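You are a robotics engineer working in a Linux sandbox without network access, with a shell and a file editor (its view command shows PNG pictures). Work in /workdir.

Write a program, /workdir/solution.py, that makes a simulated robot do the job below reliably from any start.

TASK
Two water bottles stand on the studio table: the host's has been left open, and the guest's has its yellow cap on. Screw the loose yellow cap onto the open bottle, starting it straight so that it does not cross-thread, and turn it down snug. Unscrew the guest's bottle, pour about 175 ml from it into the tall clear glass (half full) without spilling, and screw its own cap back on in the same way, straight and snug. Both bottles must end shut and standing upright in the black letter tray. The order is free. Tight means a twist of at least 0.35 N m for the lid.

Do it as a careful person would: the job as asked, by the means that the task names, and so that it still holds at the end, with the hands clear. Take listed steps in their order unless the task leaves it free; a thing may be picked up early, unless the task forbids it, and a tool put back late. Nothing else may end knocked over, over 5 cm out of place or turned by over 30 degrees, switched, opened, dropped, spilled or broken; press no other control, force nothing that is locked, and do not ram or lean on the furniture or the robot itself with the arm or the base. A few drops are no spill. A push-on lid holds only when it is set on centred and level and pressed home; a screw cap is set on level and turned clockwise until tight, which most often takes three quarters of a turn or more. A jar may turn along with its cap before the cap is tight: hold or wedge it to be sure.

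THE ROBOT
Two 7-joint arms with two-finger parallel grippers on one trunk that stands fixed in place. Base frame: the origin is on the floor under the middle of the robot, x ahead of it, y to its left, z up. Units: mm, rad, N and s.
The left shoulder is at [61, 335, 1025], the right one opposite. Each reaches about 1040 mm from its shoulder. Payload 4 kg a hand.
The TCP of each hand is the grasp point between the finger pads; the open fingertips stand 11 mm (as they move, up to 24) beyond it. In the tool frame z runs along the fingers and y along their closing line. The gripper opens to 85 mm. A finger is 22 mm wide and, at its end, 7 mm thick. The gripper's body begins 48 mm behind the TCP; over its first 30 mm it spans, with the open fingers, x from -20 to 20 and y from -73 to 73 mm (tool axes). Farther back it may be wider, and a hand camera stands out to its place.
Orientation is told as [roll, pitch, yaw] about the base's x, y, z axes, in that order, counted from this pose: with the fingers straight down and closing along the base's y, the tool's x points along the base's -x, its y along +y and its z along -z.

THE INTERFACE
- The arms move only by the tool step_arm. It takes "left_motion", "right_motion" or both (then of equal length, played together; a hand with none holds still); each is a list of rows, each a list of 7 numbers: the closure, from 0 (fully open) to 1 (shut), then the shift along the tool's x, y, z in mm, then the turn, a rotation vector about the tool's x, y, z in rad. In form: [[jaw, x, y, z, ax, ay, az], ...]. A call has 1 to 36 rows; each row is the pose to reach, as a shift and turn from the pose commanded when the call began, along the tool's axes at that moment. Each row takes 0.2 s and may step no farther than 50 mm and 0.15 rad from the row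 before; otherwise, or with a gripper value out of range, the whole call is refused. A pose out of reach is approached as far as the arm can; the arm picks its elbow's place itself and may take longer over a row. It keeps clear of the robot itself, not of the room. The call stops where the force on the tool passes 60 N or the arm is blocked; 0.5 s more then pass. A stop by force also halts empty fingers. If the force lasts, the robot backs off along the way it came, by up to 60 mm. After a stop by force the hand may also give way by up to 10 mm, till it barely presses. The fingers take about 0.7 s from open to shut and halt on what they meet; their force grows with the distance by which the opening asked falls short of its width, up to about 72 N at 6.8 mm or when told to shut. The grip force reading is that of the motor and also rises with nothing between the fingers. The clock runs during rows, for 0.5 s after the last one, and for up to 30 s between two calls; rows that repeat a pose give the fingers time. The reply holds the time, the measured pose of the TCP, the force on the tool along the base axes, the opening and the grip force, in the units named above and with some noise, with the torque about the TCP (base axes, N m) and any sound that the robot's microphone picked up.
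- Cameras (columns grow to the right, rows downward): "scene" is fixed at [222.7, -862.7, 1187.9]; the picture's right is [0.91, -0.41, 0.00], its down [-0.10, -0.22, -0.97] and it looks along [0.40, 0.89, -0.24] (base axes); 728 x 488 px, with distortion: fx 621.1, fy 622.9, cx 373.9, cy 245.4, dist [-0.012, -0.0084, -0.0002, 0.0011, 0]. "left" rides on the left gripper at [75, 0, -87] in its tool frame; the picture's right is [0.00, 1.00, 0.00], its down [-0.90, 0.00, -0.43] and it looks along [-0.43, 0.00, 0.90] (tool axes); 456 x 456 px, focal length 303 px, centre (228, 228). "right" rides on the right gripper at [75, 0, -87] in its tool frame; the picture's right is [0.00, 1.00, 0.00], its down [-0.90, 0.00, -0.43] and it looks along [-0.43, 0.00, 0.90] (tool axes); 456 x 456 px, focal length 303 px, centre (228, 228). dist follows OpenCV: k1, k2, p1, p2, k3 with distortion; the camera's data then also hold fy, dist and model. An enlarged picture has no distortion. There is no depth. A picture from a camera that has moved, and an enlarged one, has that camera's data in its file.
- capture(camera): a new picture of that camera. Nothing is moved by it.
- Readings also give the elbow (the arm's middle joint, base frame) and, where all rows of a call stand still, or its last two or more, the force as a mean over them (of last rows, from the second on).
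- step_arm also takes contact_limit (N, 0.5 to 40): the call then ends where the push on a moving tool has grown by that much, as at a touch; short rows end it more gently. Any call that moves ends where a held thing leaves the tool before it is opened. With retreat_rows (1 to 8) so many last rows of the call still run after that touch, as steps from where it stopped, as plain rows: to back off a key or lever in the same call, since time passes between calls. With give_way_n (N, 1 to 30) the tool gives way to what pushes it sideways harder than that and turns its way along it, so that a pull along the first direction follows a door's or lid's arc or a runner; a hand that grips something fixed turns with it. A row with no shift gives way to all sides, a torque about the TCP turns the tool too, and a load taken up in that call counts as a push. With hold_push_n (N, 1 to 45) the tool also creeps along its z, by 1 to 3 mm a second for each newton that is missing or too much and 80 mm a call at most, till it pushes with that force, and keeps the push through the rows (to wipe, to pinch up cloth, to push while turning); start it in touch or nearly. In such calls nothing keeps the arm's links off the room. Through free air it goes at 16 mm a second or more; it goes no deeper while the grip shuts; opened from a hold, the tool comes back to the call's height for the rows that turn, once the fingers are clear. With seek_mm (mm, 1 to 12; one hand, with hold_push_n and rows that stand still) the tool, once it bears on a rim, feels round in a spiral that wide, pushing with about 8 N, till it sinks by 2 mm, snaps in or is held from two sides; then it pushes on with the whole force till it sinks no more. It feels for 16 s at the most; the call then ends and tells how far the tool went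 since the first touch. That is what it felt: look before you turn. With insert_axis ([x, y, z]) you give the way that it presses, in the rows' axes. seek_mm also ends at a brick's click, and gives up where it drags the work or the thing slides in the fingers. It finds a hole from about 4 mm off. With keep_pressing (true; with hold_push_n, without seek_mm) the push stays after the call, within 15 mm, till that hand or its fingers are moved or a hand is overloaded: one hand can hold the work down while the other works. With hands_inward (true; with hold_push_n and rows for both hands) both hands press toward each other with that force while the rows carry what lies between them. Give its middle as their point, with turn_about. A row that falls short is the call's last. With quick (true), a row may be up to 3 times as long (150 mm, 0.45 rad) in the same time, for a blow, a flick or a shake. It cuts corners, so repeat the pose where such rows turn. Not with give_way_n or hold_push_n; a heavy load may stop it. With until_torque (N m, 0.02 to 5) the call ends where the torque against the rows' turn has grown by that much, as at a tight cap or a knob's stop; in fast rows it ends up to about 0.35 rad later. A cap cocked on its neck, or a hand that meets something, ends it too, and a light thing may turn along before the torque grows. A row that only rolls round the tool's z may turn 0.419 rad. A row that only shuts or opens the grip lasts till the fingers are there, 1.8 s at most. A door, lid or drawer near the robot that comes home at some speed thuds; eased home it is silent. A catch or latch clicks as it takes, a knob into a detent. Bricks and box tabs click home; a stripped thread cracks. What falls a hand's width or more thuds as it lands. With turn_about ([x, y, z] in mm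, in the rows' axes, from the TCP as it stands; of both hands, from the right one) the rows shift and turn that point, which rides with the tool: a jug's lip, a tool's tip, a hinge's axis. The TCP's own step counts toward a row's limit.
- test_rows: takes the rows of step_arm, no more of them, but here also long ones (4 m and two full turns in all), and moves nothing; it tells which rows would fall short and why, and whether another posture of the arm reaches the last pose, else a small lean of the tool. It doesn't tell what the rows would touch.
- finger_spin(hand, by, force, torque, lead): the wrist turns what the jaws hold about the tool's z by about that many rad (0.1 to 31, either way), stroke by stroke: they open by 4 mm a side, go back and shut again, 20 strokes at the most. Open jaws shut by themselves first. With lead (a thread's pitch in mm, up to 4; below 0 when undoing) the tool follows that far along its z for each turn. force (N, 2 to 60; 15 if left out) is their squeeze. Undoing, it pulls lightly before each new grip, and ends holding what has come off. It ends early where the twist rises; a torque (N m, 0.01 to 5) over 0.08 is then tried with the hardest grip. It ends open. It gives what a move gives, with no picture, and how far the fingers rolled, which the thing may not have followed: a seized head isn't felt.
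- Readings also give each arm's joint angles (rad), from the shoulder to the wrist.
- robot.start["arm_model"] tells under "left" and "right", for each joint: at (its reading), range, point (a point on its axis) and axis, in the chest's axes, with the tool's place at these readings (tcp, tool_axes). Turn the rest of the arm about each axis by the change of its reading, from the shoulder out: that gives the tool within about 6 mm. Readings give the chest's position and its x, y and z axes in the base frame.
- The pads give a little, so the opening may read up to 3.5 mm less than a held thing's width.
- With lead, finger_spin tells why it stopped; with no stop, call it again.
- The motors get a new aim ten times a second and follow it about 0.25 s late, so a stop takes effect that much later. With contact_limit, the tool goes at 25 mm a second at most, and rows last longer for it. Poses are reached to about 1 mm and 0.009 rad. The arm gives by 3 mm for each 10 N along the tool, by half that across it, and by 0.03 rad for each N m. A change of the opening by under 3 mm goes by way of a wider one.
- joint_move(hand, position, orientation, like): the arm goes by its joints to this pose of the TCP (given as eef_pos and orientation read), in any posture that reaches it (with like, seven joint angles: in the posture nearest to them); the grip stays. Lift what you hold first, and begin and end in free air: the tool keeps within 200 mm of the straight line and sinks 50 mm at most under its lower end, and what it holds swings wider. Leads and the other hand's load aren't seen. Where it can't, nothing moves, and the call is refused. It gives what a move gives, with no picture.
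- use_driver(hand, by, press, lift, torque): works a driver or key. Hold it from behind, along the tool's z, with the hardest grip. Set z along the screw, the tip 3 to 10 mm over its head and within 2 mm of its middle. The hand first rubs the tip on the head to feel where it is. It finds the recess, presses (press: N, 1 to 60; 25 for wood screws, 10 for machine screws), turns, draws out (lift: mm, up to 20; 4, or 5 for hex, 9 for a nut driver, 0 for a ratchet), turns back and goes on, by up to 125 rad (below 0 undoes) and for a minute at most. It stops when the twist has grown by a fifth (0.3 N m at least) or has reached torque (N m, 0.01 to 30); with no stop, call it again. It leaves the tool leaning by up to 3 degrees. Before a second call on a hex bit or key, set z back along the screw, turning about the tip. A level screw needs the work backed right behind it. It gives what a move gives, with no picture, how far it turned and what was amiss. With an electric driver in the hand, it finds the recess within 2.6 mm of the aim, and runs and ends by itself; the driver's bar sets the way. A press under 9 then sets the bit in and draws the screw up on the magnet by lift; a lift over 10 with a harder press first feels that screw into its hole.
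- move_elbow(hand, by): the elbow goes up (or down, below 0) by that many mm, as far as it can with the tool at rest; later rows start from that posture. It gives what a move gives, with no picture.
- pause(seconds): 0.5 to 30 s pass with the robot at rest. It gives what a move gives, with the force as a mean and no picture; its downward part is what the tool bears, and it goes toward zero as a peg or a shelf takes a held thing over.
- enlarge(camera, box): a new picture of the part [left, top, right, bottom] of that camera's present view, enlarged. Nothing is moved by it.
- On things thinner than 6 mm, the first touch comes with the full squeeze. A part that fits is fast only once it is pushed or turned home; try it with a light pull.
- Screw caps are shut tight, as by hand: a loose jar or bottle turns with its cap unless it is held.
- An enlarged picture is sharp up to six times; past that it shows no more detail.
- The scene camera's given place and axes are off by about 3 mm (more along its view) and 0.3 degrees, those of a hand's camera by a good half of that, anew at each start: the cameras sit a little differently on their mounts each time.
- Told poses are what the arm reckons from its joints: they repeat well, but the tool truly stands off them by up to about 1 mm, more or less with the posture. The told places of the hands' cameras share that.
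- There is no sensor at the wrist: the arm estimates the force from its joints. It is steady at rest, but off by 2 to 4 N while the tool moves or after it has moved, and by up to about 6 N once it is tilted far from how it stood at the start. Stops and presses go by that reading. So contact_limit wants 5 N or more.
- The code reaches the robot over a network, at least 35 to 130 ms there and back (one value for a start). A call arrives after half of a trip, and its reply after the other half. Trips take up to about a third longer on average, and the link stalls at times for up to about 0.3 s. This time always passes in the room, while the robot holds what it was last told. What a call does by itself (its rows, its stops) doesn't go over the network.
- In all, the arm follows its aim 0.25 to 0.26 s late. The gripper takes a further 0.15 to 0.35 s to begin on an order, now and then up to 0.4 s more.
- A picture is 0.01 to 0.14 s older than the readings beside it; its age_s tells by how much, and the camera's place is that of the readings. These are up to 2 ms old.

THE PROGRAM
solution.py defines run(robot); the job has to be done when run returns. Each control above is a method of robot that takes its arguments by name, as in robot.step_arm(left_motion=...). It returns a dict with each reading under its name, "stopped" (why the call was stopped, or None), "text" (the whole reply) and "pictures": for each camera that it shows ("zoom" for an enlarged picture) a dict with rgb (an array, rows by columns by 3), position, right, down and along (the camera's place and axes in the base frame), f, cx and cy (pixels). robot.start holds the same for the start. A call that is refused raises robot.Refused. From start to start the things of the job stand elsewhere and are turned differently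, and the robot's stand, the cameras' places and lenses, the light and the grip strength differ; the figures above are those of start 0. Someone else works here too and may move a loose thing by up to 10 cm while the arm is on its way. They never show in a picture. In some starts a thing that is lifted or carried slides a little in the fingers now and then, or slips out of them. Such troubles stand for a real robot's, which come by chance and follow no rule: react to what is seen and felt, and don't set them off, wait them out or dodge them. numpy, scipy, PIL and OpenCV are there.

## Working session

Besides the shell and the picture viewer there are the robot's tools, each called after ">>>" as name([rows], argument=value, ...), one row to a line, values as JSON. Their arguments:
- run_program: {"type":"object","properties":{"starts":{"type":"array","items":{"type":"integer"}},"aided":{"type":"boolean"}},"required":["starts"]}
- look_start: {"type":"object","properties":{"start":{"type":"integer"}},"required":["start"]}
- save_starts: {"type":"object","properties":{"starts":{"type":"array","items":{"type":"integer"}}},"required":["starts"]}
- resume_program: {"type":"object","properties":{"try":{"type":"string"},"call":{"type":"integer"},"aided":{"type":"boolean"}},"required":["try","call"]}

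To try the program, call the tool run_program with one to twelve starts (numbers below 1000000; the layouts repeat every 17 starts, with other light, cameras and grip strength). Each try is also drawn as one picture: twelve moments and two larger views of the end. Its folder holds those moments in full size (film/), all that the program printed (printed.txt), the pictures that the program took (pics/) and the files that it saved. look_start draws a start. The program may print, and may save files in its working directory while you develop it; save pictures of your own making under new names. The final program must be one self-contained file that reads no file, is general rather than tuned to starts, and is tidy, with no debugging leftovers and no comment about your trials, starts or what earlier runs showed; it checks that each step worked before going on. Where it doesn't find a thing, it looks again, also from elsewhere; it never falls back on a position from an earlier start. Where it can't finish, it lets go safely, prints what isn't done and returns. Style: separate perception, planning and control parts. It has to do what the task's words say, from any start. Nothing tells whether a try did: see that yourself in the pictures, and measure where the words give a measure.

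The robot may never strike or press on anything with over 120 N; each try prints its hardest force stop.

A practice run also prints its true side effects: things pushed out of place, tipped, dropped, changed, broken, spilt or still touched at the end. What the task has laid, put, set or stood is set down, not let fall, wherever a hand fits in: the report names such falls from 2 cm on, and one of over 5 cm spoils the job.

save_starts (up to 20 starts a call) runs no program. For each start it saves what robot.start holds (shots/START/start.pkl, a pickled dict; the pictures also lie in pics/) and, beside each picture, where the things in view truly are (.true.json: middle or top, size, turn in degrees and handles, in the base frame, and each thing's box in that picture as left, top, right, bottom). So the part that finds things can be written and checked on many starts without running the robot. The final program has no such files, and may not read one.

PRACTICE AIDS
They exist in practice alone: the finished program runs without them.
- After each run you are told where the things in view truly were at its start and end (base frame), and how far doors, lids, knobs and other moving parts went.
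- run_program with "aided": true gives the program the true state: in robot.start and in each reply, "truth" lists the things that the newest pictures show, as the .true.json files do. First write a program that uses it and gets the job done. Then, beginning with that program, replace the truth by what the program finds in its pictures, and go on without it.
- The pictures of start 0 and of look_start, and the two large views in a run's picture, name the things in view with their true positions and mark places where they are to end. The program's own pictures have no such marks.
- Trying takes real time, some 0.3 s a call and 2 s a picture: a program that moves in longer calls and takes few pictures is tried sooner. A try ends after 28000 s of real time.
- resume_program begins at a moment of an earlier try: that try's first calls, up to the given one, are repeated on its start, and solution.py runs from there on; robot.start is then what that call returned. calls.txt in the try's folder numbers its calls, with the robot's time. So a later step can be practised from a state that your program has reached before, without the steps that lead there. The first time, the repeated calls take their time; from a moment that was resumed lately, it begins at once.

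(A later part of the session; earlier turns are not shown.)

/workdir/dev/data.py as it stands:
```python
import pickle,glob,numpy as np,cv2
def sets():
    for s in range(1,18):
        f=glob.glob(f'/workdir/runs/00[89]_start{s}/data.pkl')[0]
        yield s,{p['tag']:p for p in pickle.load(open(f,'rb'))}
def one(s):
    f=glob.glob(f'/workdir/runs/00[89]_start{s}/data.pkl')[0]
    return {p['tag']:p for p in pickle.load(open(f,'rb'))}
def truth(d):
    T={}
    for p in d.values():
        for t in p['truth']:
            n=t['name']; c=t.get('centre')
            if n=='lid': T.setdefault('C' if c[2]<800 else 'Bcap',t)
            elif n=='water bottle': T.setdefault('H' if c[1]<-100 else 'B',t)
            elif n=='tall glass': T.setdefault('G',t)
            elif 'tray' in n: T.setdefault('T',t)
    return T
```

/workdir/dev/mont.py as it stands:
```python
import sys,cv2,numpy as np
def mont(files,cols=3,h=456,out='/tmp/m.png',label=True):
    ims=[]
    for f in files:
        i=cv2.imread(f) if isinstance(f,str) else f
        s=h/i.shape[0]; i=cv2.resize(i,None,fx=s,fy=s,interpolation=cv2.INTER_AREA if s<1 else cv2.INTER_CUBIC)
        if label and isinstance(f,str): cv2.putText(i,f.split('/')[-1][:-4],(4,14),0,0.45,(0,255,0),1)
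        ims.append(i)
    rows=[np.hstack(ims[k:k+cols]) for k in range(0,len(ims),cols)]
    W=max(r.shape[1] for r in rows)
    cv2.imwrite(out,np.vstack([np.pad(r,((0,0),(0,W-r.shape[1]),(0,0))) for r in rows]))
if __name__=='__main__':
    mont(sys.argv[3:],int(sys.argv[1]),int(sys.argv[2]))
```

View /tmp/m.png

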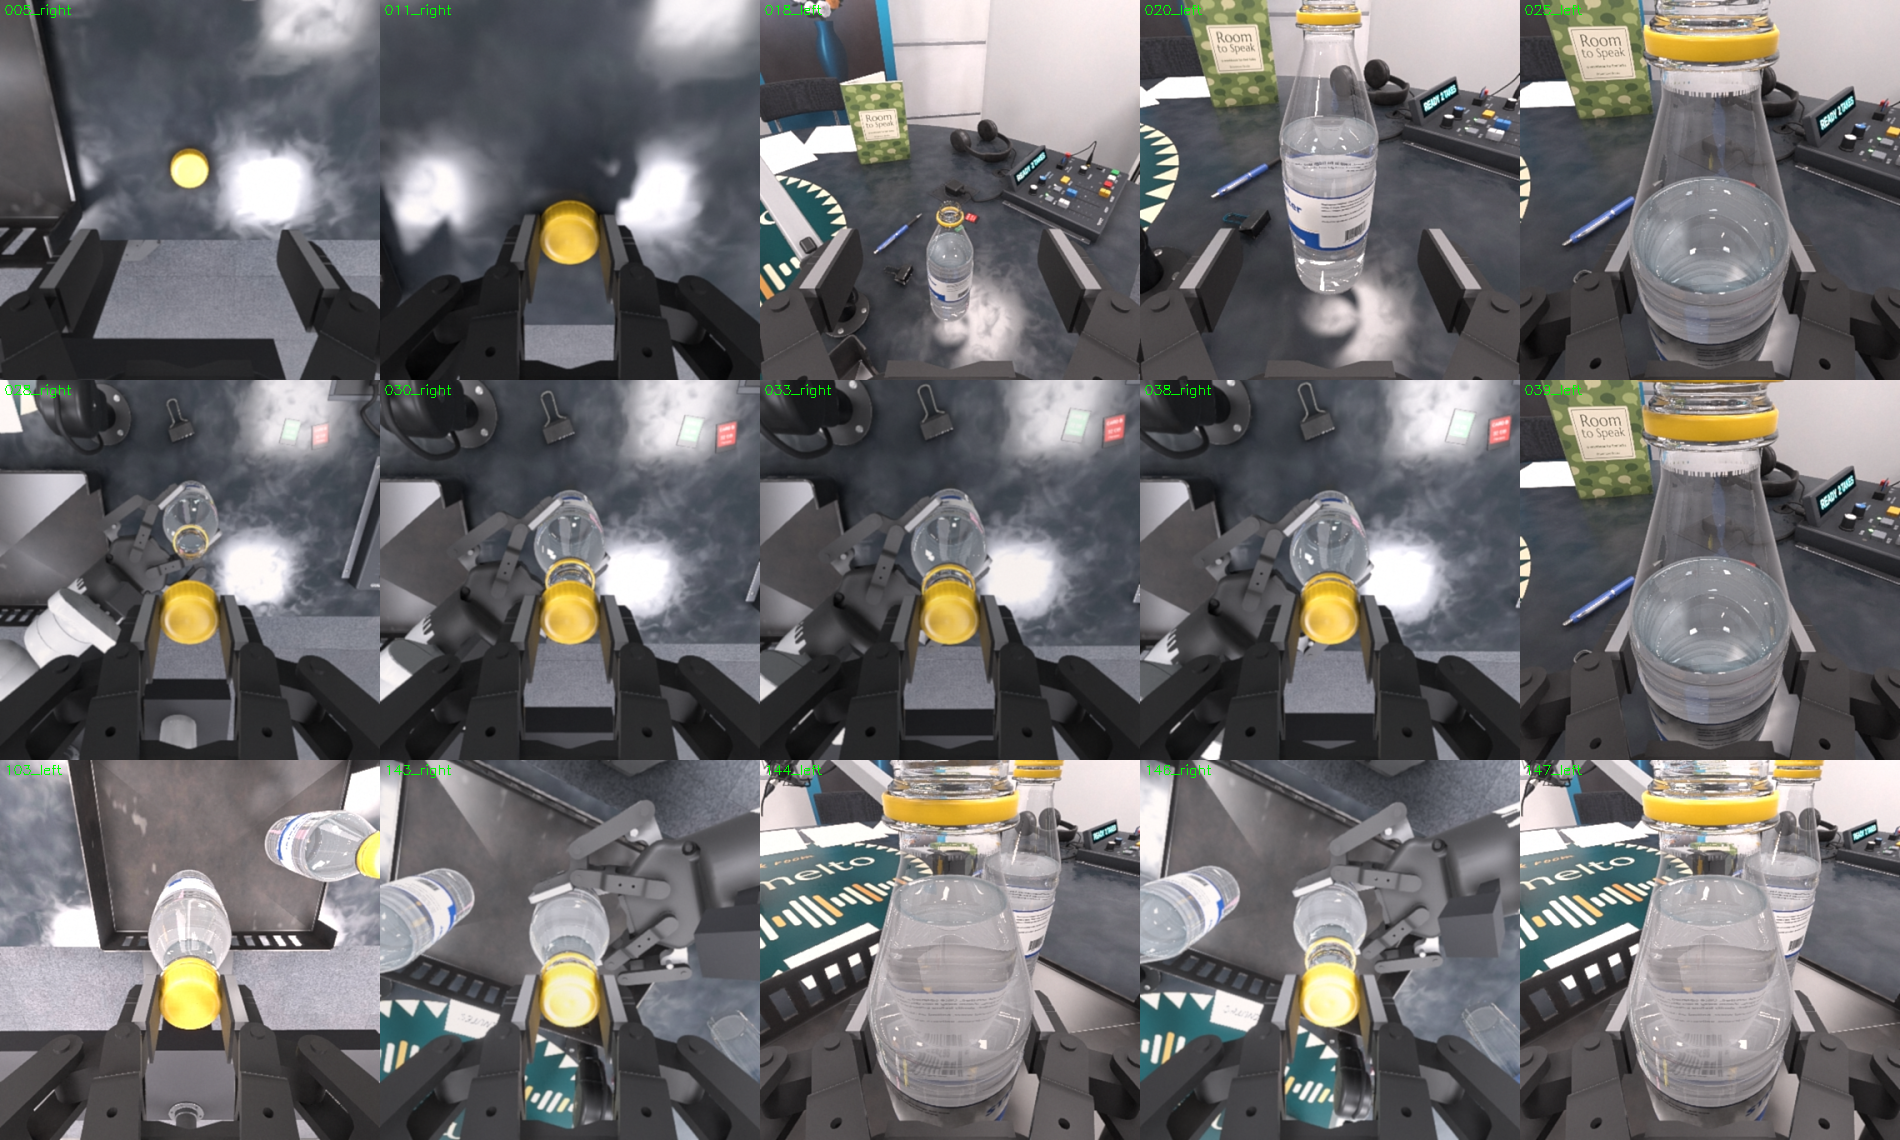

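```bash
mkdir -p /workdir/src; cd /workdir/src; cat > p0_head.py <<'E'
"""Cap the host's bottle, pour the guest half a glass and leave both bottles shut in the tray.

The left hand holds, carries and pours; the right hand works the caps and watches the glass.
Lengths are in mm and angles in rad, in the robot's base frame unless a name says otherwise.
"""
from dataclasses import dataclass
from functools import cached_property
from itertools import product

import cv2
import numpy as np
from scipy.ndimage import gaussian_filter1d, maximum_filter
from scipy.optimize import least_squares
from scipy.spatial.transform import Rotation

deg = np.radians
UP = np.array([0.0, 0.0, 1.0])

# Sizes of the things; heights count from a thing's foot.
TABLE = 750.0
TRAY_FLOOR = TABLE + 4.0
TRAY_HALF = np.array([127.5, 172.5])
TRAY_WALL = 65.0
BOTTLE_RADIUS = 32.0
BOTTLE_HEIGHT = 216.0
RING_HEIGHT = 199.5
MOUTH_HEIGHT = 213.0
MOUTH_RADIUS = 11.0
CAP_SEAT = 203.0
CAP_HEIGHT = 13.0
GLASS_RADIUS = 31.5
GLASS_BORE = 29.3
GLASS_HEIGHT = 150.0
GLASS_FLOOR = 13.0

# Outlines of the yellow parts, as (radius, height) circles.
CAP = ((16.0, 0.0), (16.0, 11.5), (15.0, CAP_HEIGHT))
OPEN_NECK = ((15.5, 197.0), (15.5, 202.0))
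SHUT_NECK = OPEN_NECK + tuple((r, CAP_SEAT + z) for r, z in CAP)


class Trouble(Exception):
    """A step did not work and could not be put right."""


def unit(v):
    return np.asarray(v, float) / np.linalg.norm(v)


def heading(yaw):
    return np.array([np.cos(yaw), np.sin(yaw), 0.0])


def turn(axis, angle):
    return Rotation.from_rotvec(np.asarray(axis, float) * angle).as_matrix()


def at_height(point, z):
    return np.array([point[0], point[1], z], float)


def gap(a, b):
    """Horizontal distance between two points."""
    return float(np.hypot(a[0] - b[0], a[1] - b[1]))


def circle(count):
    angles = np.linspace(0, 2 * np.pi, count, endpoint=False)
    return np.column_stack([np.cos(angles), np.sin(angles), np.zeros(count)])
E
cat > p1_view.py <<'E'


# ---------------------------------------------------------------- perception

class View:
    """One picture of a hand camera, with its geometry."""

    def __init__(self, picture, shift=(0.0, 0.0, 0.0)):
        self.rgb = np.asarray(picture["rgb"], np.float32)
        self.eye = np.asarray(picture["position"], float) + shift
        self.axes = np.array([picture[k] for k in ("right", "down", "along")], float)
        self.f = float(picture["f"])
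        self.centre = np.array([picture["cx"], picture["cy"]], float) - 0.5
        self.size = np.array(self.rgb.shape[1::-1])

    def project(self, points):
        local = (points - self.eye) @ self.axes.T
        return self.centre + self.f * local[..., :2] / np.maximum(local[..., 2:], 1e-3)

    def scale(self, point):
        """Pixels to the mm at a point."""
        return self.f / max((point - self.eye) @ self.axes[2], 1e-3)

    def on_level(self, pixel, z):
        """Where a pixel's ray meets the level z, or None."""
        ray = np.append((pixel - self.centre) / self.f, 1.0) @ self.axes
        reach = (z - self.eye[2]) / ray[2]
        return self.eye + reach * ray if reach > 0 else None

    def shows(self, pixels, margin=1):
        return np.all((pixels >= margin) & (pixels <= self.size - 1 - margin), axis=-1)

    @staticmethod
    def sample(image, pixels):
        grid = pixels.reshape(-1, pixels.shape[-2], 2).astype(np.float32)
        values = cv2.remap(image, grid, None, cv2.INTER_LINEAR, borderMode=cv2.BORDER_REPLICATE)
        return values.reshape(pixels.shape[:-1] + image.shape[2:])

    @cached_property
    def balanced(self):
        """The picture with its colour cast taken out."""
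        pixels = self.rgb[::3, ::3].reshape(-1, 3)
        top, low = pixels.max(1), pixels.min(1)
        plain = pixels[(top < 235) & (low > 25) & (low > 0.6 * top)]
        if len(plain) < 100:
            return self.rgb
        return self.rgb / np.median(plain / plain.mean(1, keepdims=True), axis=0)

    @cached_property
    def yellow(self):
        red, green, blue = cv2.split(cv2.GaussianBlur(self.balanced, (0, 0), 0.7))
        return np.minimum(red, green) - blue

    @cached_property
    def yellow_mask(self):
        red, green, _ = cv2.split(self.balanced)
        return ((self.yellow > 14 + 0.07 * np.maximum(red, green))
                & (red > 0.78 * green) & (green > 0.62 * red))

    @cached_property
    def tone(self):
        """Log brightness: its contrasts do not depend on the exposure."""
        return np.log(self.rgb.mean(2) + 20)
E
cat > p2_yellow.py <<'E'


@dataclass
class Sighting:
    """A yellow part fitted to a picture."""
    foot: np.ndarray
    tilt: float
    support: float


def shape_points(shape, foot, axes=np.eye(3)):
    rim = circle(96)
    return foot + np.vstack([r * rim + z * UP for r, z in shape]) @ axes.T


def shape_middle(shape):
    return (shape[0][1] + shape[-1][1]) / 2


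def outline(pixels, count=90):
    """Evenly spaced points round the hull of some pixels, with their outward normals."""
    hull = cv2.convexHull(pixels.astype(np.float32))[:, 0].astype(float)
    sides = np.roll(hull, -1, 0) - hull
    lengths = np.linalg.norm(sides, axis=1)
    ends = np.cumsum(lengths)
    along = (np.arange(count) + 0.5) / count * ends[-1]
    index = np.searchsorted(ends, along)
    tangents = sides[index] / lengths[index, None]
    points = hull[index] + tangents * (along - ends[index] + lengths[index])[:, None]
    normals = tangents[:, ::-1] * [1, -1]
    return points, normals * np.sign(np.sum(normals * (points - hull.mean(0)), 1))[:, None]


def yellow_edges(view, points, normals, reach):
    """Where the yellow ends along each normal: the pixels, and which of them are clear edges."""
    steps = np.arange(-reach - 3, reach + 3.25, 0.5)
    lines = points[:, None] + steps[:, None] * normals[:, None]
    fall = -gaussian_filter1d(view.sample(view.yellow, lines), 2.0, axis=1, order=1) * 2
    best = fall[:, 6:-6].argmax(1) + 6
    before, peak, after = (fall[np.arange(len(best)), best + k] for k in (-1, 0, 1))
    bend = np.minimum(before - 2 * peak + after, -1e-6)
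    offset = steps[best] + 0.5 * np.clip(0.5 * (before - after) / bend, -1, 1)
    edges = points + offset[:, None] * normals
    return edges, (peak > 4) & (peak >= np.maximum(before, after)) & view.shows(edges, 2)


def fit_yellow(view, shape, foot, axes=np.eye(3), leeway=4.0, tilting=False):
    """Fit a shape's outline to the yellow near `foot`; `leeway` is how far off its height may be."""
    middle = shape_middle(shape)

    def posed(state):
        frame = axes @ turn([0, 1, 0], state[3])
        return foot + axes @ (state[:3] + middle * UP) - middle * frame[:, 2], frame

    def pixels(state):
        return view.project(shape_points(shape, *posed(state)))

    def misfit(state):
        return ((pixels(state) @ normals.T).max(0) - np.sum(edges * normals, 1))[clear] / blur

    scale = view.scale(foot + middle * axes[:, 2])
    blur = max(0.5, 0.12 * scale)
    loose = np.array([50.0, 50.0, leeway, 0.3 if tilting else 1e-4])
    state = np.zeros(4)
    for reach in (5.0, 2.5, 1.0):
        points, normals = outline(pixels(state))
        edges, clear = yellow_edges(view, points, normals, max(2.0, reach * scale))
        if clear.sum() < 20:
            return Sighting(foot, 0.0, 0.0)
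        state = least_squares(lambda s: np.append(misfit(s), s / loose), state,
                              loss="cauchy", f_scale=2 * reach, x_scale=loose, max_nfev=20).x
    support = np.sum(np.abs(misfit(state)) < 3.5) / len(clear)
    return Sighting(posed(state)[0], state[3], support)


def yellow_candidates(view, shape, floor):
    """Feet of the yellow patches that have about the shape's outline, best first."""
    mask = cv2.morphologyEx(view.yellow_mask.astype(np.uint8), cv2.MORPH_CLOSE, np.ones((3, 3)))
    found = []
    for contour in cv2.findContours(mask, cv2.RETR_EXTERNAL, cv2.CHAIN_APPROX_NONE)[0]:
        patch = contour[:, 0].astype(float)
        middle = view.on_level((patch.min(0) + patch.max(0)) / 2, floor + shape_middle(shape))
        if len(patch) < 14 or middle is None:
            continue
        foot = at_height(middle, floor)
        model = cv2.convexHull(view.project(shape_points(shape, foot)).astype(np.float32))
        hull = cv2.convexHull(patch.astype(np.float32))
        shared = cv2.intersectConvexConvex(model, hull)[0]
        overlap = shared / max(cv2.contourArea(model) + cv2.contourArea(hull) - shared, 1.0)
        if overlap > 0.45:
            found.append((overlap, foot))
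    return [foot for _, foot in sorted(found, key=lambda item: -item[0])]


def is_capped(view, foot):
    """Whether yellow covers the top of the bottle that stands at `foot`."""
    top = foot + BOTTLE_HEIGHT * UP + np.vstack([r * circle(12) for r in (2, 5, 8)])
    return view.sample(view.yellow_mask.astype(np.float32), view.project(top)).mean() > 0.8
E
cat > /workdir/dev/build.py <<'E'
import glob
def source(upto='p9'):
    return ''.join(open(f).read() for f in sorted(glob.glob('/workdir/src/p*.py')) if f.split('/')[-1][:2]<=upto)
if __name__=='__main__':
    open('/workdir/solution.py','w').write(source())
E
cd /workdir/dev; cat > t_yellow.py <<'E'
from data import *
import build; exec(build.source('p2'))
np.set_printoptions(precision=2,suppress=True,linewidth=170)
for s,d in sets():
    T=truth(d); out=[]
    for k,shape,tags in (('C',CAP,('R1','R2','Hclose','Chigh')),('H',OPEN_NECK,('R1','R2','Hclose')),('B',SHUT_NECK,('L1','L2','Bclose'))):
        t=np.array(T[k]['centre'])
        for tag in tags:
            v=View(d[tag]); c=yellow_candidates(v,shape,750)
            e=[gap(f,t) for f in c]
            hit=[i for i,x in enumerate(e) if x<15]
            out.append(f"{k}{tag}:{hit[0] if hit else '-'}/{len(c)}")
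    print(s,' '.join(out))
E={}
for s,d in sets():
    T=truth(d)
    for k,shape,tag in (('C',CAP,'Chigh'),('H',OPEN_NECK,'Hzoom'),('B',SHUT_NECK,'Bzoom')):
        t=at_height(T[k]['centre'],750); v=View(d[tag])
        r=fit_yellow(v,shape,t,leeway=20)
        E.setdefault(k,[]).append([*(r.foot-t),r.support,is_capped(v,r.foot)])
for k,e in E.items(): e=np.array(e,float); print(k,'mean',e.mean(0),'sd',e.std(0),'min',e.min(0))
E
python3 t_yellow.py
```

```text
1 CR1:1/2 CR2:0/1 CHclose:0/1 CChigh:0/1 HR1:0/2 HR2:0/2 HHclose:0/1 BL1:0/1 BL2:0/1 BBclose:0/1
2 CR1:0/2 CR2:0/3 CHclose:0/1 CChigh:0/1 HR1:0/2 HR2:0/2 HHclose:0/1 BL1:0/1 BL2:0/1 BBclose:0/1
3 CR1:1/3 CR2:0/1 CHclose:0/1 CChigh:0/1 HR1:0/1 HR2:0/2 HHclose:0/1 BL1:0/1 BL2:0/1 BBclose:0/1
4 CR1:0/2 CR2:0/4 CHclose:0/1 CChigh:0/1 HR1:0/2 HR2:0/2 HHclose:0/1 BL1:0/1 BL2:0/1 BBclose:0/1
5 CR1:0/4 CR2:0/2 CHclose:0/1 CChigh:0/1 HR1:0/3 HR2:0/2 HHclose:0/1 BL1:0/1 BL2:0/1 BBclose:0/1
6 CR1:0/3 CR2:0/1 CHclose:0/1 CChigh:0/1 HR1:0/2 HR2:0/2 HHclose:0/1 BL1:0/1 BL2:0/1 BBclose:0/1
7 CR1:0/2 CR2:0/4 CHclose:0/1 CChigh:0/1 HR1:0/2 HR2:0/2 HHclose:0/1 BL1:-/0 BL2:0/1 BBclose:0/1
8 CR1:0/3 CR2:0/2 CHclose:0/1 CChigh:0/2 HR1:0/2 HR2:0/2 HHclose:0/1 BL1:-/0 BL2:0/1 BBclose:0/1
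9 CR1:0/3 CR2:0/3 CHclose:0/1 CChigh:0/1 HR1:0/2 HR2:0/2 HHclose:0/1 BL1:0/1 BL2:0/1 BBclose:0/1
10 CR1:0/3 CR2:0/1 CHclose:0/1 CChigh:0/1 HR1:0/3 HR2:0/2 HHclose:0/1 BL1:0/1 BL2:0/1 BBclose:0/1
11 CR1:0/3 CR2:0/3 CHclose:0/1 CChigh:0/1 HR1:0/1 HR2:0/1 HHclose:0/1 BL1:0/1 BL2:0/2 BBclose:0/1
12 CR1:0/2 CR2:0/3 CHclose:0/1 CChigh:0/1 HR1:0/2 HR2:0/2 HHclose:0/1 BL1:0/1 BL2:0/1 BBclose:0/1
13 CR1:0/3 CR2:0/2 CHclose:0/1 CChigh:0/1 HR1:0/1 HR2:0/2 HHclose:0/1 BL1:0/1 BL2:0/1 BBclose:0/1
14 CR1:0/4 CR2:0/1 CHclose:0/1 CChigh:0/1 HR1:0/2 HR2:0/2 HHclose:0/1 BL1:0/1 BL2:0/1 BBclose:0/1
15 CR1:0/3 CR2:0/1 CHclose:0/1 CChigh:0/1 HR1:0/3 HR2:0/2 HHclose:0/1 BL1:0/1 BL2:0/1 BBclose:0/1
16 CR1:0/3 CR2:0/3 CHclose:0/1 CChigh:0/1 HR1:0/2 HR2:0/2 HHclose:0/1 BL1:0/1 BL2:0/1 BBclose:0/1
17 CR1:0/3 CR2:0/2 CHclose:0/1 CChigh:0/1 HR1:0/2 HR2:0/2 HHclose:0/1 BL1:0/1 BL2:0/1 BBclose:0/1
C mean [ 3.92  0.06 17.17  1.    0.  ] sd [1.9  1.44 8.34 0.   0.  ] min [ 0.49 -3.38 -3.14  1.    0.  ]
H mean [1.4  0.02 4.19 0.98 0.  ] sd [1.03 1.33 2.15 0.02 0.  ] min [-0.32 -3.46 -1.04  0.92  0.  ]
B mean [-1.03 -0.37 -4.33  0.99  1.  ] sd [1.4  1.03 1.75 0.01 0.  ] min [-3.6  -2.78 -7.07  0.97  1.  ]
```

```bash
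cd /workdir/dev; cat > t_cal.py <<'E'
from data import *
import build; exec(build.source('p2'))
np.set_printoptions(precision=2,suppress=True,linewidth=170)
from mont import mont
obs=[]
for s,d in sets():
    T=truth(d)
    for k,shape,tag in (('C',CAP,'Hzoom'),('H',OPEN_NECK,'Hzoom'),('B',SHUT_NECK,'Bzoom')):
        t=at_height(T[k]['centre'],750); v=View(d[tag])
        r=fit_yellow(v,shape,t,leeway=20)
        if r.support<0.7: continue
        pts,n=outline(v.project(shape_points(shape,r.foot)))
        e,c=yellow_edges(v,pts,n,4)
        obs.append((s,k,v,t,r.foot,e[c],n[c]))
def shapes(x):
    cap=((x[0],0),(x[0],x[1]),(x[2],13)); ring=((x[3],197),(x[3],202))
    return dict(C=cap,H=ring,B=ring+tuple((r,203+z) for r,z in cap))
def res(x):
    S=shapes(x); out=[]
    for i,(s,k,v,t,f,e,n) in enumerate(obs):
        o=x[4+3*i:7+3*i]
        m=(v.project(shape_points(S[k],t+o))@n.T).max(0)-(e*n).sum(1)
        out+= [np.tanh(m/2)*2/2,o/2]
    return np.concatenate(out+[[(x[1]-12)/1,(x[2]-15)/1]])
x0=np.r_[16,11.5,15,15.5,np.concatenate([f-t for s,k,v,t,f,e,n in obs])]
x=least_squares(res,x0,max_nfev=8).x
print(x[:4],[o[1] for o in obs].count('C'))
O=x[4:].reshape(-1,3)
for k in 'CHB': m=[o[1]==k for o in obs]; print(k,O[m].mean(0),O[m].std(0))
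ims=[]
for i in (0,1,4):
    s,k,v,t,f,e,n=obs[i]; im=cv2.resize(v.rgb[:,:,::-1].astype(np.uint8),None,fx=2,fy=2,interpolation=cv2.INTER_CUBIC)
    for p in outline(v.project(shape_points(shapes(x)[k],t+O[i])))[0]: cv2.circle(im,tuple(np.round((p+.5)*2-.5).astype(int)),1,(0,0,255),-1)
    ims.append(im[150:850,100:800])
ims+=['/workdir/runs/003_start0/pics/035_zoom.png']
mont(ims,4,500)
E
time python3 t_cal.py
```

```text
[15.6  10.   14.36 15.8 ] 2
C [0.98 0.63 1.9 ] [0.96 0.63 0.07]
H [ 0.86  0.02 -0.01] [1.02 1.34 1.98]
B [-0.34 -0.38 -0.67] [1.36 1.02 1.64]
real	0m4.968s
user	0m4.971s
sys	0m0.442s
```

View /tmp/m.png

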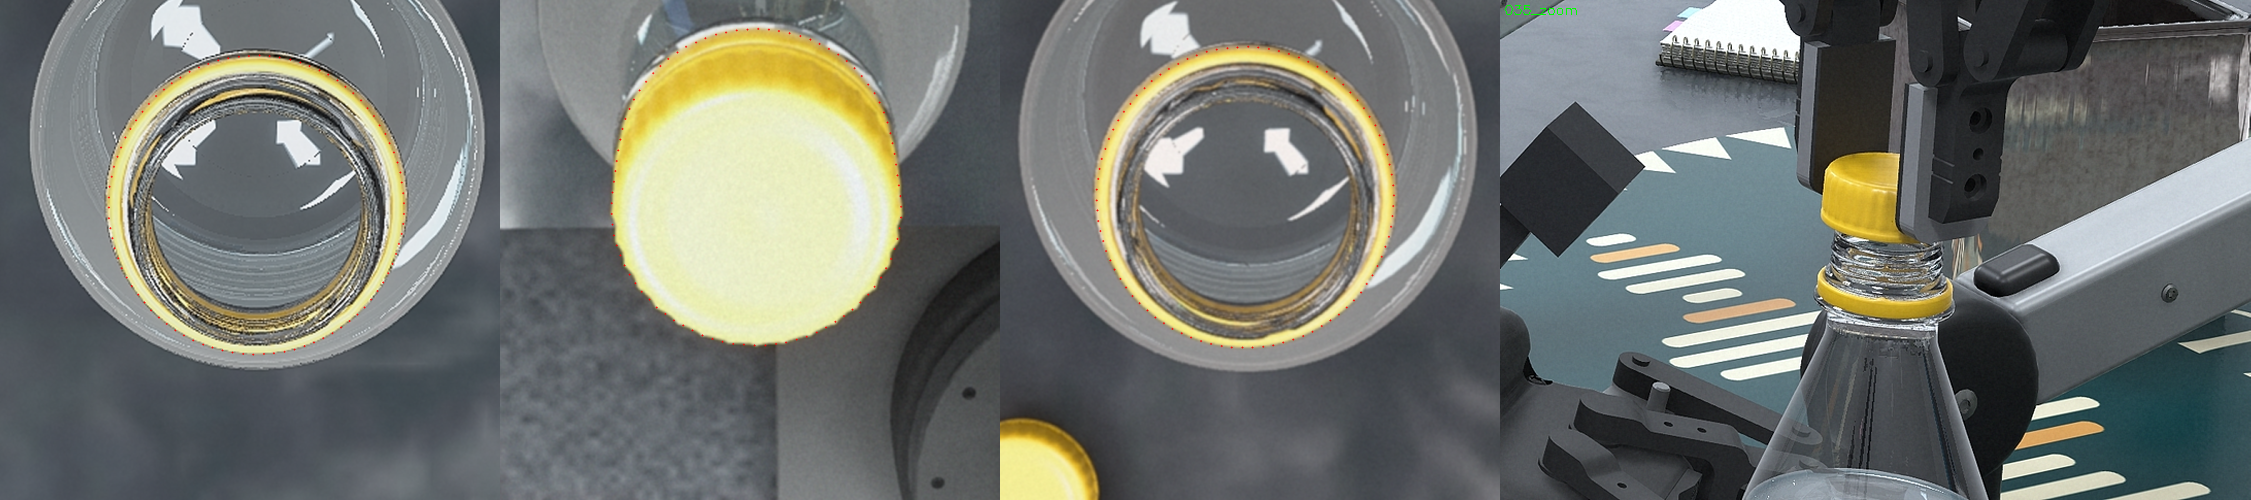

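```bash
cd /workdir/src; sed -i 's/^CAP = .*/CAP = ((15.65, 0.0), (15.65, 10.5), (14.3, CAP_HEIGHT))/; s/^OPEN_NECK = .*/OPEN_NECK = ((15.8, 197.0), (15.8, 202.0))/' p0_head.py; cat > p3_edges.py <<'E'


class Ground:
    """A grid over a part of the table, on which pictures are laid out at chosen heights."""

    def __init__(self, low, high, pitch):
        self.pitch = pitch
        self.points = np.stack(np.meshgrid(*(np.arange(a, b, pitch) for a, b in zip(low, high))), -1)

    def lines(self, view, z):
        """The direction of the edges at the level z (doubled angle, complex), and where it is seen."""
        pixels = view.project(np.dstack([self.points, np.full(self.points.shape[:2], z)]))
        seen = view.shows(pixels, 2)
        grain = max(0.6, 0.6 / (view.scale(at_height(self.points.mean((0, 1)), z)) * self.pitch))
        flat = cv2.GaussianBlur(view.sample(view.tone, pixels), (0, 0), min(grain, 1.0))
        down, across = np.gradient(flat)
        slope = (across + 1j * down) ** 2
        power = cv2.GaussianBlur(np.abs(slope), (0, 0), 1.2)
        floor = 2 * np.median(power[seen]) if seen.any() else 1.0
        parts = [cv2.GaussianBlur(part, (0, 0), 1.2) * seen / (power + floor + 1e-9)
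                 for part in (slope.real, slope.imag)]
        return parts[0] + 1j * parts[1], seen

    def match(self, lines, seen, points, normals):
        """For each place: how well edges run along a figure set there, and how much of it is seen."""
        cells = np.round(points[:, :2] / self.pitch).astype(int)
        half = np.abs(cells).max()
        kernels = np.zeros((3, 2 * half + 1, 2 * half + 1), np.float32)
        doubled = (normals[:, 0] + 1j * normals[:, 1]) ** 2
        for kernel, weights in zip(kernels, (doubled.real, doubled.imag, np.ones(len(cells)))):
            np.add.at(kernel, (cells[:, 1] + half, cells[:, 0] + half), weights / len(cells))
        real, imag, share = (cv2.filter2D(image.astype(np.float32), -1, kernel, borderType=0)
                             for image, kernel in zip((lines.real, lines.imag, seen), kernels))
        return real + imag, share

    def peaks(self, score, count, apart):
        tops = np.argwhere(score == maximum_filter(score, int(apart / self.pitch) * 2 + 1))
        tops = sorted(map(tuple, tops), key=lambda cell: -score[cell])[:count]
        return [(float(score[cell]), at_height(self.points[cell], TABLE)) for cell in tops]


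def glass_scores(views, ground):
    """How well the glass's rim and floor circles are drawn at each place of the grid."""
    ring = circle(240)
    scores = []
    for radius, height in ((GLASS_RADIUS - 0.8, GLASS_HEIGHT), (GLASS_BORE - 1.0, GLASS_FLOOR)):
        matches = [ground.match(*ground.lines(view, TABLE + height), radius * ring, ring)
                   for view in views]
        total, share = np.sum(matches, axis=0)
        scores.append(total / np.maximum(share, min(len(views), 2)))
    return scores


def glass_candidates(views, low, high, pitch=1.5):
    """Places where a glass may stand, best first, each with its score."""
    ground = Ground(low, high, pitch)
    rim, floor = glass_scores(views, ground)
    return ground.peaks(0.65 * rim + 0.35 * maximum_filter(floor, 3), 4, 25)


@dataclass
class Tray:
    """The letter tray; its open end lies toward its own -y."""
    centre: np.ndarray
    yaw: float

    def place(self, x, y, z=TRAY_FLOOR):
        return at_height(self.centre + turn(UP, self.yaw) @ [x, y, 0.0], z)

    def local(self, points):
        return ((points - self.centre) @ turn(UP, self.yaw))[..., :2]


def tray_figure(yaw, closed):
    """Points and normals of the tray's three walls and, if `closed`, of its front edge."""
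    sides = [(1, 0), (-1, 0), (0, 1)] + [(0, -1)] * closed
    points, normals = [], []
    for side in np.array(sides):
        along = side[::-1] * TRAY_HALF
        for step in np.linspace(-1, 1, int(np.abs(along).sum())):
            points.append([*(side * (TRAY_HALF - 1.5) + step * along), 0.0])
            normals.append([*side, 0.0])
    frame = turn(UP, yaw).T
    return np.array(points) @ frame, np.array(normals) @ frame


def find_tray(views, low, high, yaws):
    """The tray pose whose wall tops and floor are drawn best, and its score."""
    ground = Ground(low, high, 2.5)
    layers = []
    for height, closed in ((TABLE + TRAY_WALL, False), (TRAY_FLOOR, True)):
        lines, seen = np.sum([ground.lines(view, height) for view in views], axis=0)
        layers.append((lines / np.maximum(seen.real, 1), seen.real > 0, closed))
    best = (-1.0, None)
    for yaw in yaws:
        score = sum(ground.match(lines, seen, *tray_figure(yaw, closed))[0]
                    for lines, seen, closed in layers) / 2
        cell = np.unravel_index(score.argmax(), score.shape)
        if score[cell] > best[0]:
            best = (float(score[cell]), Tray(at_height(ground.points[cell], TABLE), yaw))
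    return best
E
cd ../dev; cat > t_glass.py <<'E'
from data import *
import time,build; exec(build.source('p3'))
np.set_printoptions(precision=1,suppress=True,linewidth=190)
for s,d in sets():
    T=truth(d); g=np.array(T['G']['centre']); t0=time.time()
    V=[View(d[k]) for k in ('L1','L2','L3','R1','R2')]
    c=glass_candidates(V,(250,-650),(880,750)); t1=time.time()
    o=f"{s} "+' '.join(f"{sc:.2f}{'*' if gap(p,g)<6 else ' '}" for sc,p in c)
    for k in ('Gclose','Gzoom','Gside','Gsidezoom'):
        c=glass_candidates([View(d[k])],g[:2]-140,g[:2]+140,1.0)
        o+=f" |{k} {c[0][0]:.2f} {c[1][0]:.2f} e={gap(c[0][1],g):.1f}"
    t2=time.time()
    sc,tr=find_tray(V,(200,-650),(900,650),deg(np.arange(-45,45,1.5))); t3=time.time()
    sc2,_=find_tray(V,(200,-650),(900,650),[tr.yaw+np.pi])
    print(o,f"|tray {sc:.2f} {sc2:.2f}",tr.centre[:2]-T['T']['centre'][:2],f"{np.degrees(tr.yaw)-T['T']['yaw']:.1f}")
print(t1-t0,t2-t1,t3-t2)
E
python3 t_glass.py
```

```text
1 0.50* 0.45  0.34  0.30  |Gclose 0.59 0.29 e=4.0 |Gzoom 0.73 0.10 e=3.2 |Gside 0.56 0.42 e=3.2 |Gsidezoom 0.66 0.21 e=2.0 |tray 0.74 0.65 [0.  2.5] 0.0
2 0.44  0.36  0.30  0.29  |Gclose 0.58 0.26 e=4.1 |Gzoom 0.67 0.15 e=4.0 |Gside 0.62 0.40 e=66.2 |Gsidezoom 0.47 0.43 e=6.1 |tray 0.68 0.61 [-2.5 -2.5] 0.0
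3 0.46  0.33* 0.32  0.32  |Gclose 0.49 0.27 e=3.2 |Gzoom 0.63 0.15 e=1.0 |Gside 0.40 0.29 e=6.7 |Gsidezoom 0.64 0.16 e=8.1 |tray 0.76 0.67 [0. 0.] 0.0
4 0.48* 0.33  0.30  0.27  |Gclose 0.59 0.29 e=3.6 |Gzoom 0.67 0.14 e=3.6 |Gside 0.56 0.42 e=61.5 |Gsidezoom 0.60 0.37 e=4.0 |tray 0.77 0.69 [0. 0.] 0.0
5 0.48  0.48  0.45* 0.31  |Gclose 0.67 0.31 e=3.0 |Gzoom 0.69 0.13 e=2.0 |Gside 0.49 0.33 e=118.8 |Gsidezoom 0.49 0.31 e=5.4 |tray 0.61 0.55 [ 0.  -2.5] 0.0
6 0.38  0.37* 0.32  0.31  |Gclose 0.45 0.31 e=2.2 |Gzoom 0.67 0.13 e=2.0 |Gside 0.29 0.28 e=87.9 |Gsidezoom 0.59 0.20 e=5.1 |tray 0.70 0.61 [-2.5  0. ] 0.0
7 0.47  0.38* 0.37  0.27  |Gclose 0.54 0.30 e=2.2 |Gzoom 0.66 0.11 e=1.0 |Gside 0.38 0.33 e=5.1 |Gsidezoom 0.52 0.26 e=5.0 |tray 0.69 0.61 [0.  2.5] 0.5
8 0.53* 0.41  0.35  0.29  |Gclose 0.67 0.34 e=2.8 |Gzoom 0.66 0.19 e=2.0 |Gside 0.62 0.40 e=90.5 |Gsidezoom 0.66 0.36 e=3.6 |tray 0.71 0.62 [0. 0.] 0.0
9 0.61* 0.37  0.35  0.22  |Gclose 0.68 0.26 e=4.1 |Gzoom 0.60 0.11 e=4.1 |Gside 0.41 0.38 e=4.1 |Gsidezoom 0.57 0.30 e=3.2 |tray 0.75 0.67 [0. 0.] 0.0
10 0.43* 0.42  0.30  0.29  |Gclose 0.63 0.31 e=3.0 |Gzoom 0.73 0.17 e=3.2 |Gside 0.64 0.43 e=98.5 |Gsidezoom 0.54 0.33 e=3.2 |tray 0.72 0.64 [0. 0.] 0.0
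11 0.55* 0.46  0.38  0.24  |Gclose 0.73 0.23 e=4.1 |Gzoom 0.81 0.18 e=3.2 |Gside 0.44 0.40 e=113.2 |Gsidezoom 0.54 0.36 e=2.0 |tray 0.75 0.68 [0.  2.5] 0.0
12 0.45* 0.43  0.39  0.29  |Gclose 0.60 0.34 e=0.0 |Gzoom 0.73 0.18 e=1.0 |Gside 0.36 0.35 e=138.0 |Gsidezoom 0.54 0.23 e=2.8 |tray 0.70 0.63 [0.  2.5] 0.0
13 0.47  0.47* 0.35  0.33  |Gclose 0.58 0.29 e=2.0 |Gzoom 0.65 0.16 e=1.4 |Gside 0.37 0.35 e=3.2 |Gsidezoom 0.60 0.23 e=2.2 |tray 0.70 0.63 [0. 0.] 0.0
14 0.44  0.38  0.33  0.33* |Gclose 0.52 0.29 e=2.0 |Gzoom 0.66 0.14 e=2.2 |Gside 0.56 0.37 e=111.9 |Gsidezoom 0.49 0.31 e=1.0 |tray 0.65 0.59 [-0.5 -0.5] 0.5
15 0.52* 0.46  0.34  0.31  |Gclose 0.61 0.28 e=1.4 |Gzoom 0.72 0.14 e=1.4 |Gside 0.41 0.35 e=124.1 |Gsidezoom 0.54 0.33 e=3.2 |tray 0.77 0.68 [-2.5  0. ] 0.0
16 0.49  0.38* 0.29  0.28  |Gclose 0.73 0.26 e=1.0 |Gzoom 0.72 0.12 e=1.0 |Gside 0.37 0.33 e=80.0 |Gsidezoom 0.56 0.22 e=1.4 |tray 0.62 0.56 [-2.5  2.5] 0.0
17 0.52* 0.41  0.29  0.27  |Gclose 0.66 0.37 e=2.2 |Gzoom 0.64 0.14 e=2.2 |Gside 0.61 0.34 e=106.6 |Gsidezoom 0.51 0.26 e=1.0 |tray 0.75 0.66 [ 0.  -2.5] 0.0
0.8654129505157471 0.23936748504638672 2.7956244945526123
```

```bash
cd /workdir/dev; cat > t_glass2.py <<'E'
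from data import *
import time,build; exec(build.source('p3'))
np.set_printoptions(precision=0,suppress=True,linewidth=190)
E=[]
for s,d in sets():
    T=truth(d); g=np.array(T['G']['centre'])
    names={}
    for p in d.values():
        for t in p['truth']:
            if 'centre' in t: names[(t['name'],round(t['centre'][1]/50))]=t['centre']
    V=[View(d[k]) for k in ('L1','L2','L3','R1','R2')]
    G=Ground((250,-650),(880,750),1.5); rim,fl=glass_scores(V,G); fl=maximum_filter(fl,3)
    o=f'{s}'
    for sc,p in G.peaks(np.sqrt(np.maximum(rim,0)*np.maximum(fl,0)),4,25):
        n=min(names,key=lambda k:gap(names[k],p)); i=tuple(np.round((p[:2]-G.points[0,0])/1.5).astype(int)[::-1])
        o+=f" | {sc:.2f} {rim[i]:.2f} {fl[i]:.2f} {n[0][:8]} {gap(names[n],p):.0f}"
    print(o)
    G=Ground(g[:2]-20,g[:2]+20,.7); rim,fl=glass_scores([View(d['Gzoom'])],G)
    E.append([*(G.peaks(rim,1,5)[0][1]-g)[:2],*(G.peaks(fl,1,5)[0][1]-g)[:2],rim.max(),fl.max()])
np.set_printoptions(precision=2); E=np.array(E); print(E.mean(0),E.std(0),E.min(0))
E
python3 t_glass2.py
```

```text
1 | 0.47 0.56 0.39 tall gla 1 | 0.39 0.53 0.29 water bo 5 | 0.34 0.34 0.34 water bo 3 | 0.26 0.36 0.18 mug 40
2 | 0.44 0.44 0.44 tall gla 7 | 0.31 0.44 0.22 water bo 2 | 0.27 0.32 0.22 water bo 8 | 0.24 0.37 0.16 letter t 262
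3 | 0.41 0.53 0.32 water bo 3 | 0.30 0.34 0.26 water bo 5 | 0.29 0.38 0.22 tall gla 3 | 0.27 0.38 0.20 dial 137
4 | 0.48 0.50 0.46 tall gla 1 | 0.31 0.36 0.27 water bo 5 | 0.28 0.32 0.24 water bo 3 | 0.25 0.24 0.26 water bo 73
5 | 0.42 0.58 0.31 water bo 3 | 0.42 0.51 0.35 tall gla 5 | 0.40 0.57 0.29 water bo 6 | 0.23 0.32 0.16 sticky n 74
6 | 0.37 0.40 0.34 water bo 7 | 0.34 0.42 0.27 tall gla 4 | 0.29 0.37 0.22 water bo 8 | 0.27 0.25 0.29 index ca 40
7 | 0.43 0.52 0.36 water bo 4 | 0.37 0.39 0.35 water bo 5 | 0.33 0.46 0.23 tall gla 2 | 0.21 0.18 0.24 letter t 116
8 | 0.49 0.60 0.40 tall gla 3 | 0.35 0.51 0.24 water bo 4 | 0.31 0.41 0.23 water bo 6 | 0.23 0.25 0.21 index ca 90
9 | 0.53 0.74 0.38 tall gla 3 | 0.35 0.41 0.29 water bo 5 | 0.32 0.40 0.26 water bo 4 | 0.20 0.16 0.24 letter t 133
10 | 0.39 0.49 0.31 tall gla 1 | 0.34 0.52 0.22 water bo 2 | 0.30 0.30 0.29 water bo 6 | 0.25 0.25 0.25 index ca 88
11 | 0.51 0.61 0.43 tall gla 4 | 0.44 0.50 0.38 water bo 5 | 0.36 0.42 0.30 water bo 3 | 0.21 0.28 0.16 water bo 293
12 | 0.43 0.49 0.38 tall gla 3 | 0.40 0.49 0.33 water bo 2 | 0.33 0.45 0.24 water bo 4 | 0.25 0.29 0.22 index ca 51
13 | 0.42 0.56 0.31 water bo 3 | 0.41 0.56 0.29 tall gla 0 | 0.34 0.38 0.30 water bo 5 | 0.27 0.38 0.20 mug 31
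14 | 0.41 0.49 0.35 water bo 4 | 0.35 0.43 0.29 water bo 4 | 0.30 0.37 0.25 tall gla 5 | 0.28 0.38 0.21 mug 27
15 | 0.49 0.59 0.40 tall gla 2 | 0.42 0.48 0.37 water bo 5 | 0.28 0.43 0.19 mug 42 | 0.28 0.37 0.21 water bo 5
16 | 0.41 0.60 0.27 water bo 2 | 0.37 0.41 0.34 tall gla 1 | 0.27 0.33 0.22 water bo 13 | 0.25 0.34 0.18 letter t 216
17 | 0.46 0.62 0.33 tall gla 1 | 0.38 0.45 0.31 water bo 6 | 0.26 0.29 0.23 water bo 5 | 0.25 0.36 0.17 dial 137
[-14.89  -1.68   0.84   1.21   0.11   0.06] [ 4.77 10.87 11.02 10.11  0.02  0.02] [-20.   -13.7  -20.   -12.3    0.09   0.04]
```

```bash
cd /workdir/dev; ls ../runs/007_start0/pics/*.png | xargs -n1 basename | tr '\n' ' '; grep -i "tall glass" ../runs/007_start0/printed.txt | head -1; P=../runs/007_start0/pics; python3 mont.py 4 456 $P/179_zoom.png $P/188_zoom.png $P/194_zoom.png $P/198_zoom.png $P/203_zoom.png $P/207_zoom.png $P/211_zoom.png $P/216_zoom.png
```

```text
148_left.png 153_left.png 157_right.png 158_zoom.png 162_right.png 163_zoom.png 167_right.png 168_zoom.png 171_right.png 172_zoom.png 173_left.png 174_zoom.png 178_right.png 179_zoom.png 182_right.png 183_zoom.png 187_right.png 188_zoom.png 189_left.png 190_zoom.png 193_right.png 194_zoom.png 197_right.png 198_zoom.png 202_right.png 203_zoom.png 206_right.png 207_zoom.png 208_left.png 209_zoom.png 211_zoom.png 214_left.png 215_right.png 216_zoom.png 217_zoom.png      T {'name': 'tall glass', 'centre': [626.0, 311.0, 825.0], 'yaw': 60.0, 'tilt': 0, 'foot_top_z': [750.0, 900.0]}
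```

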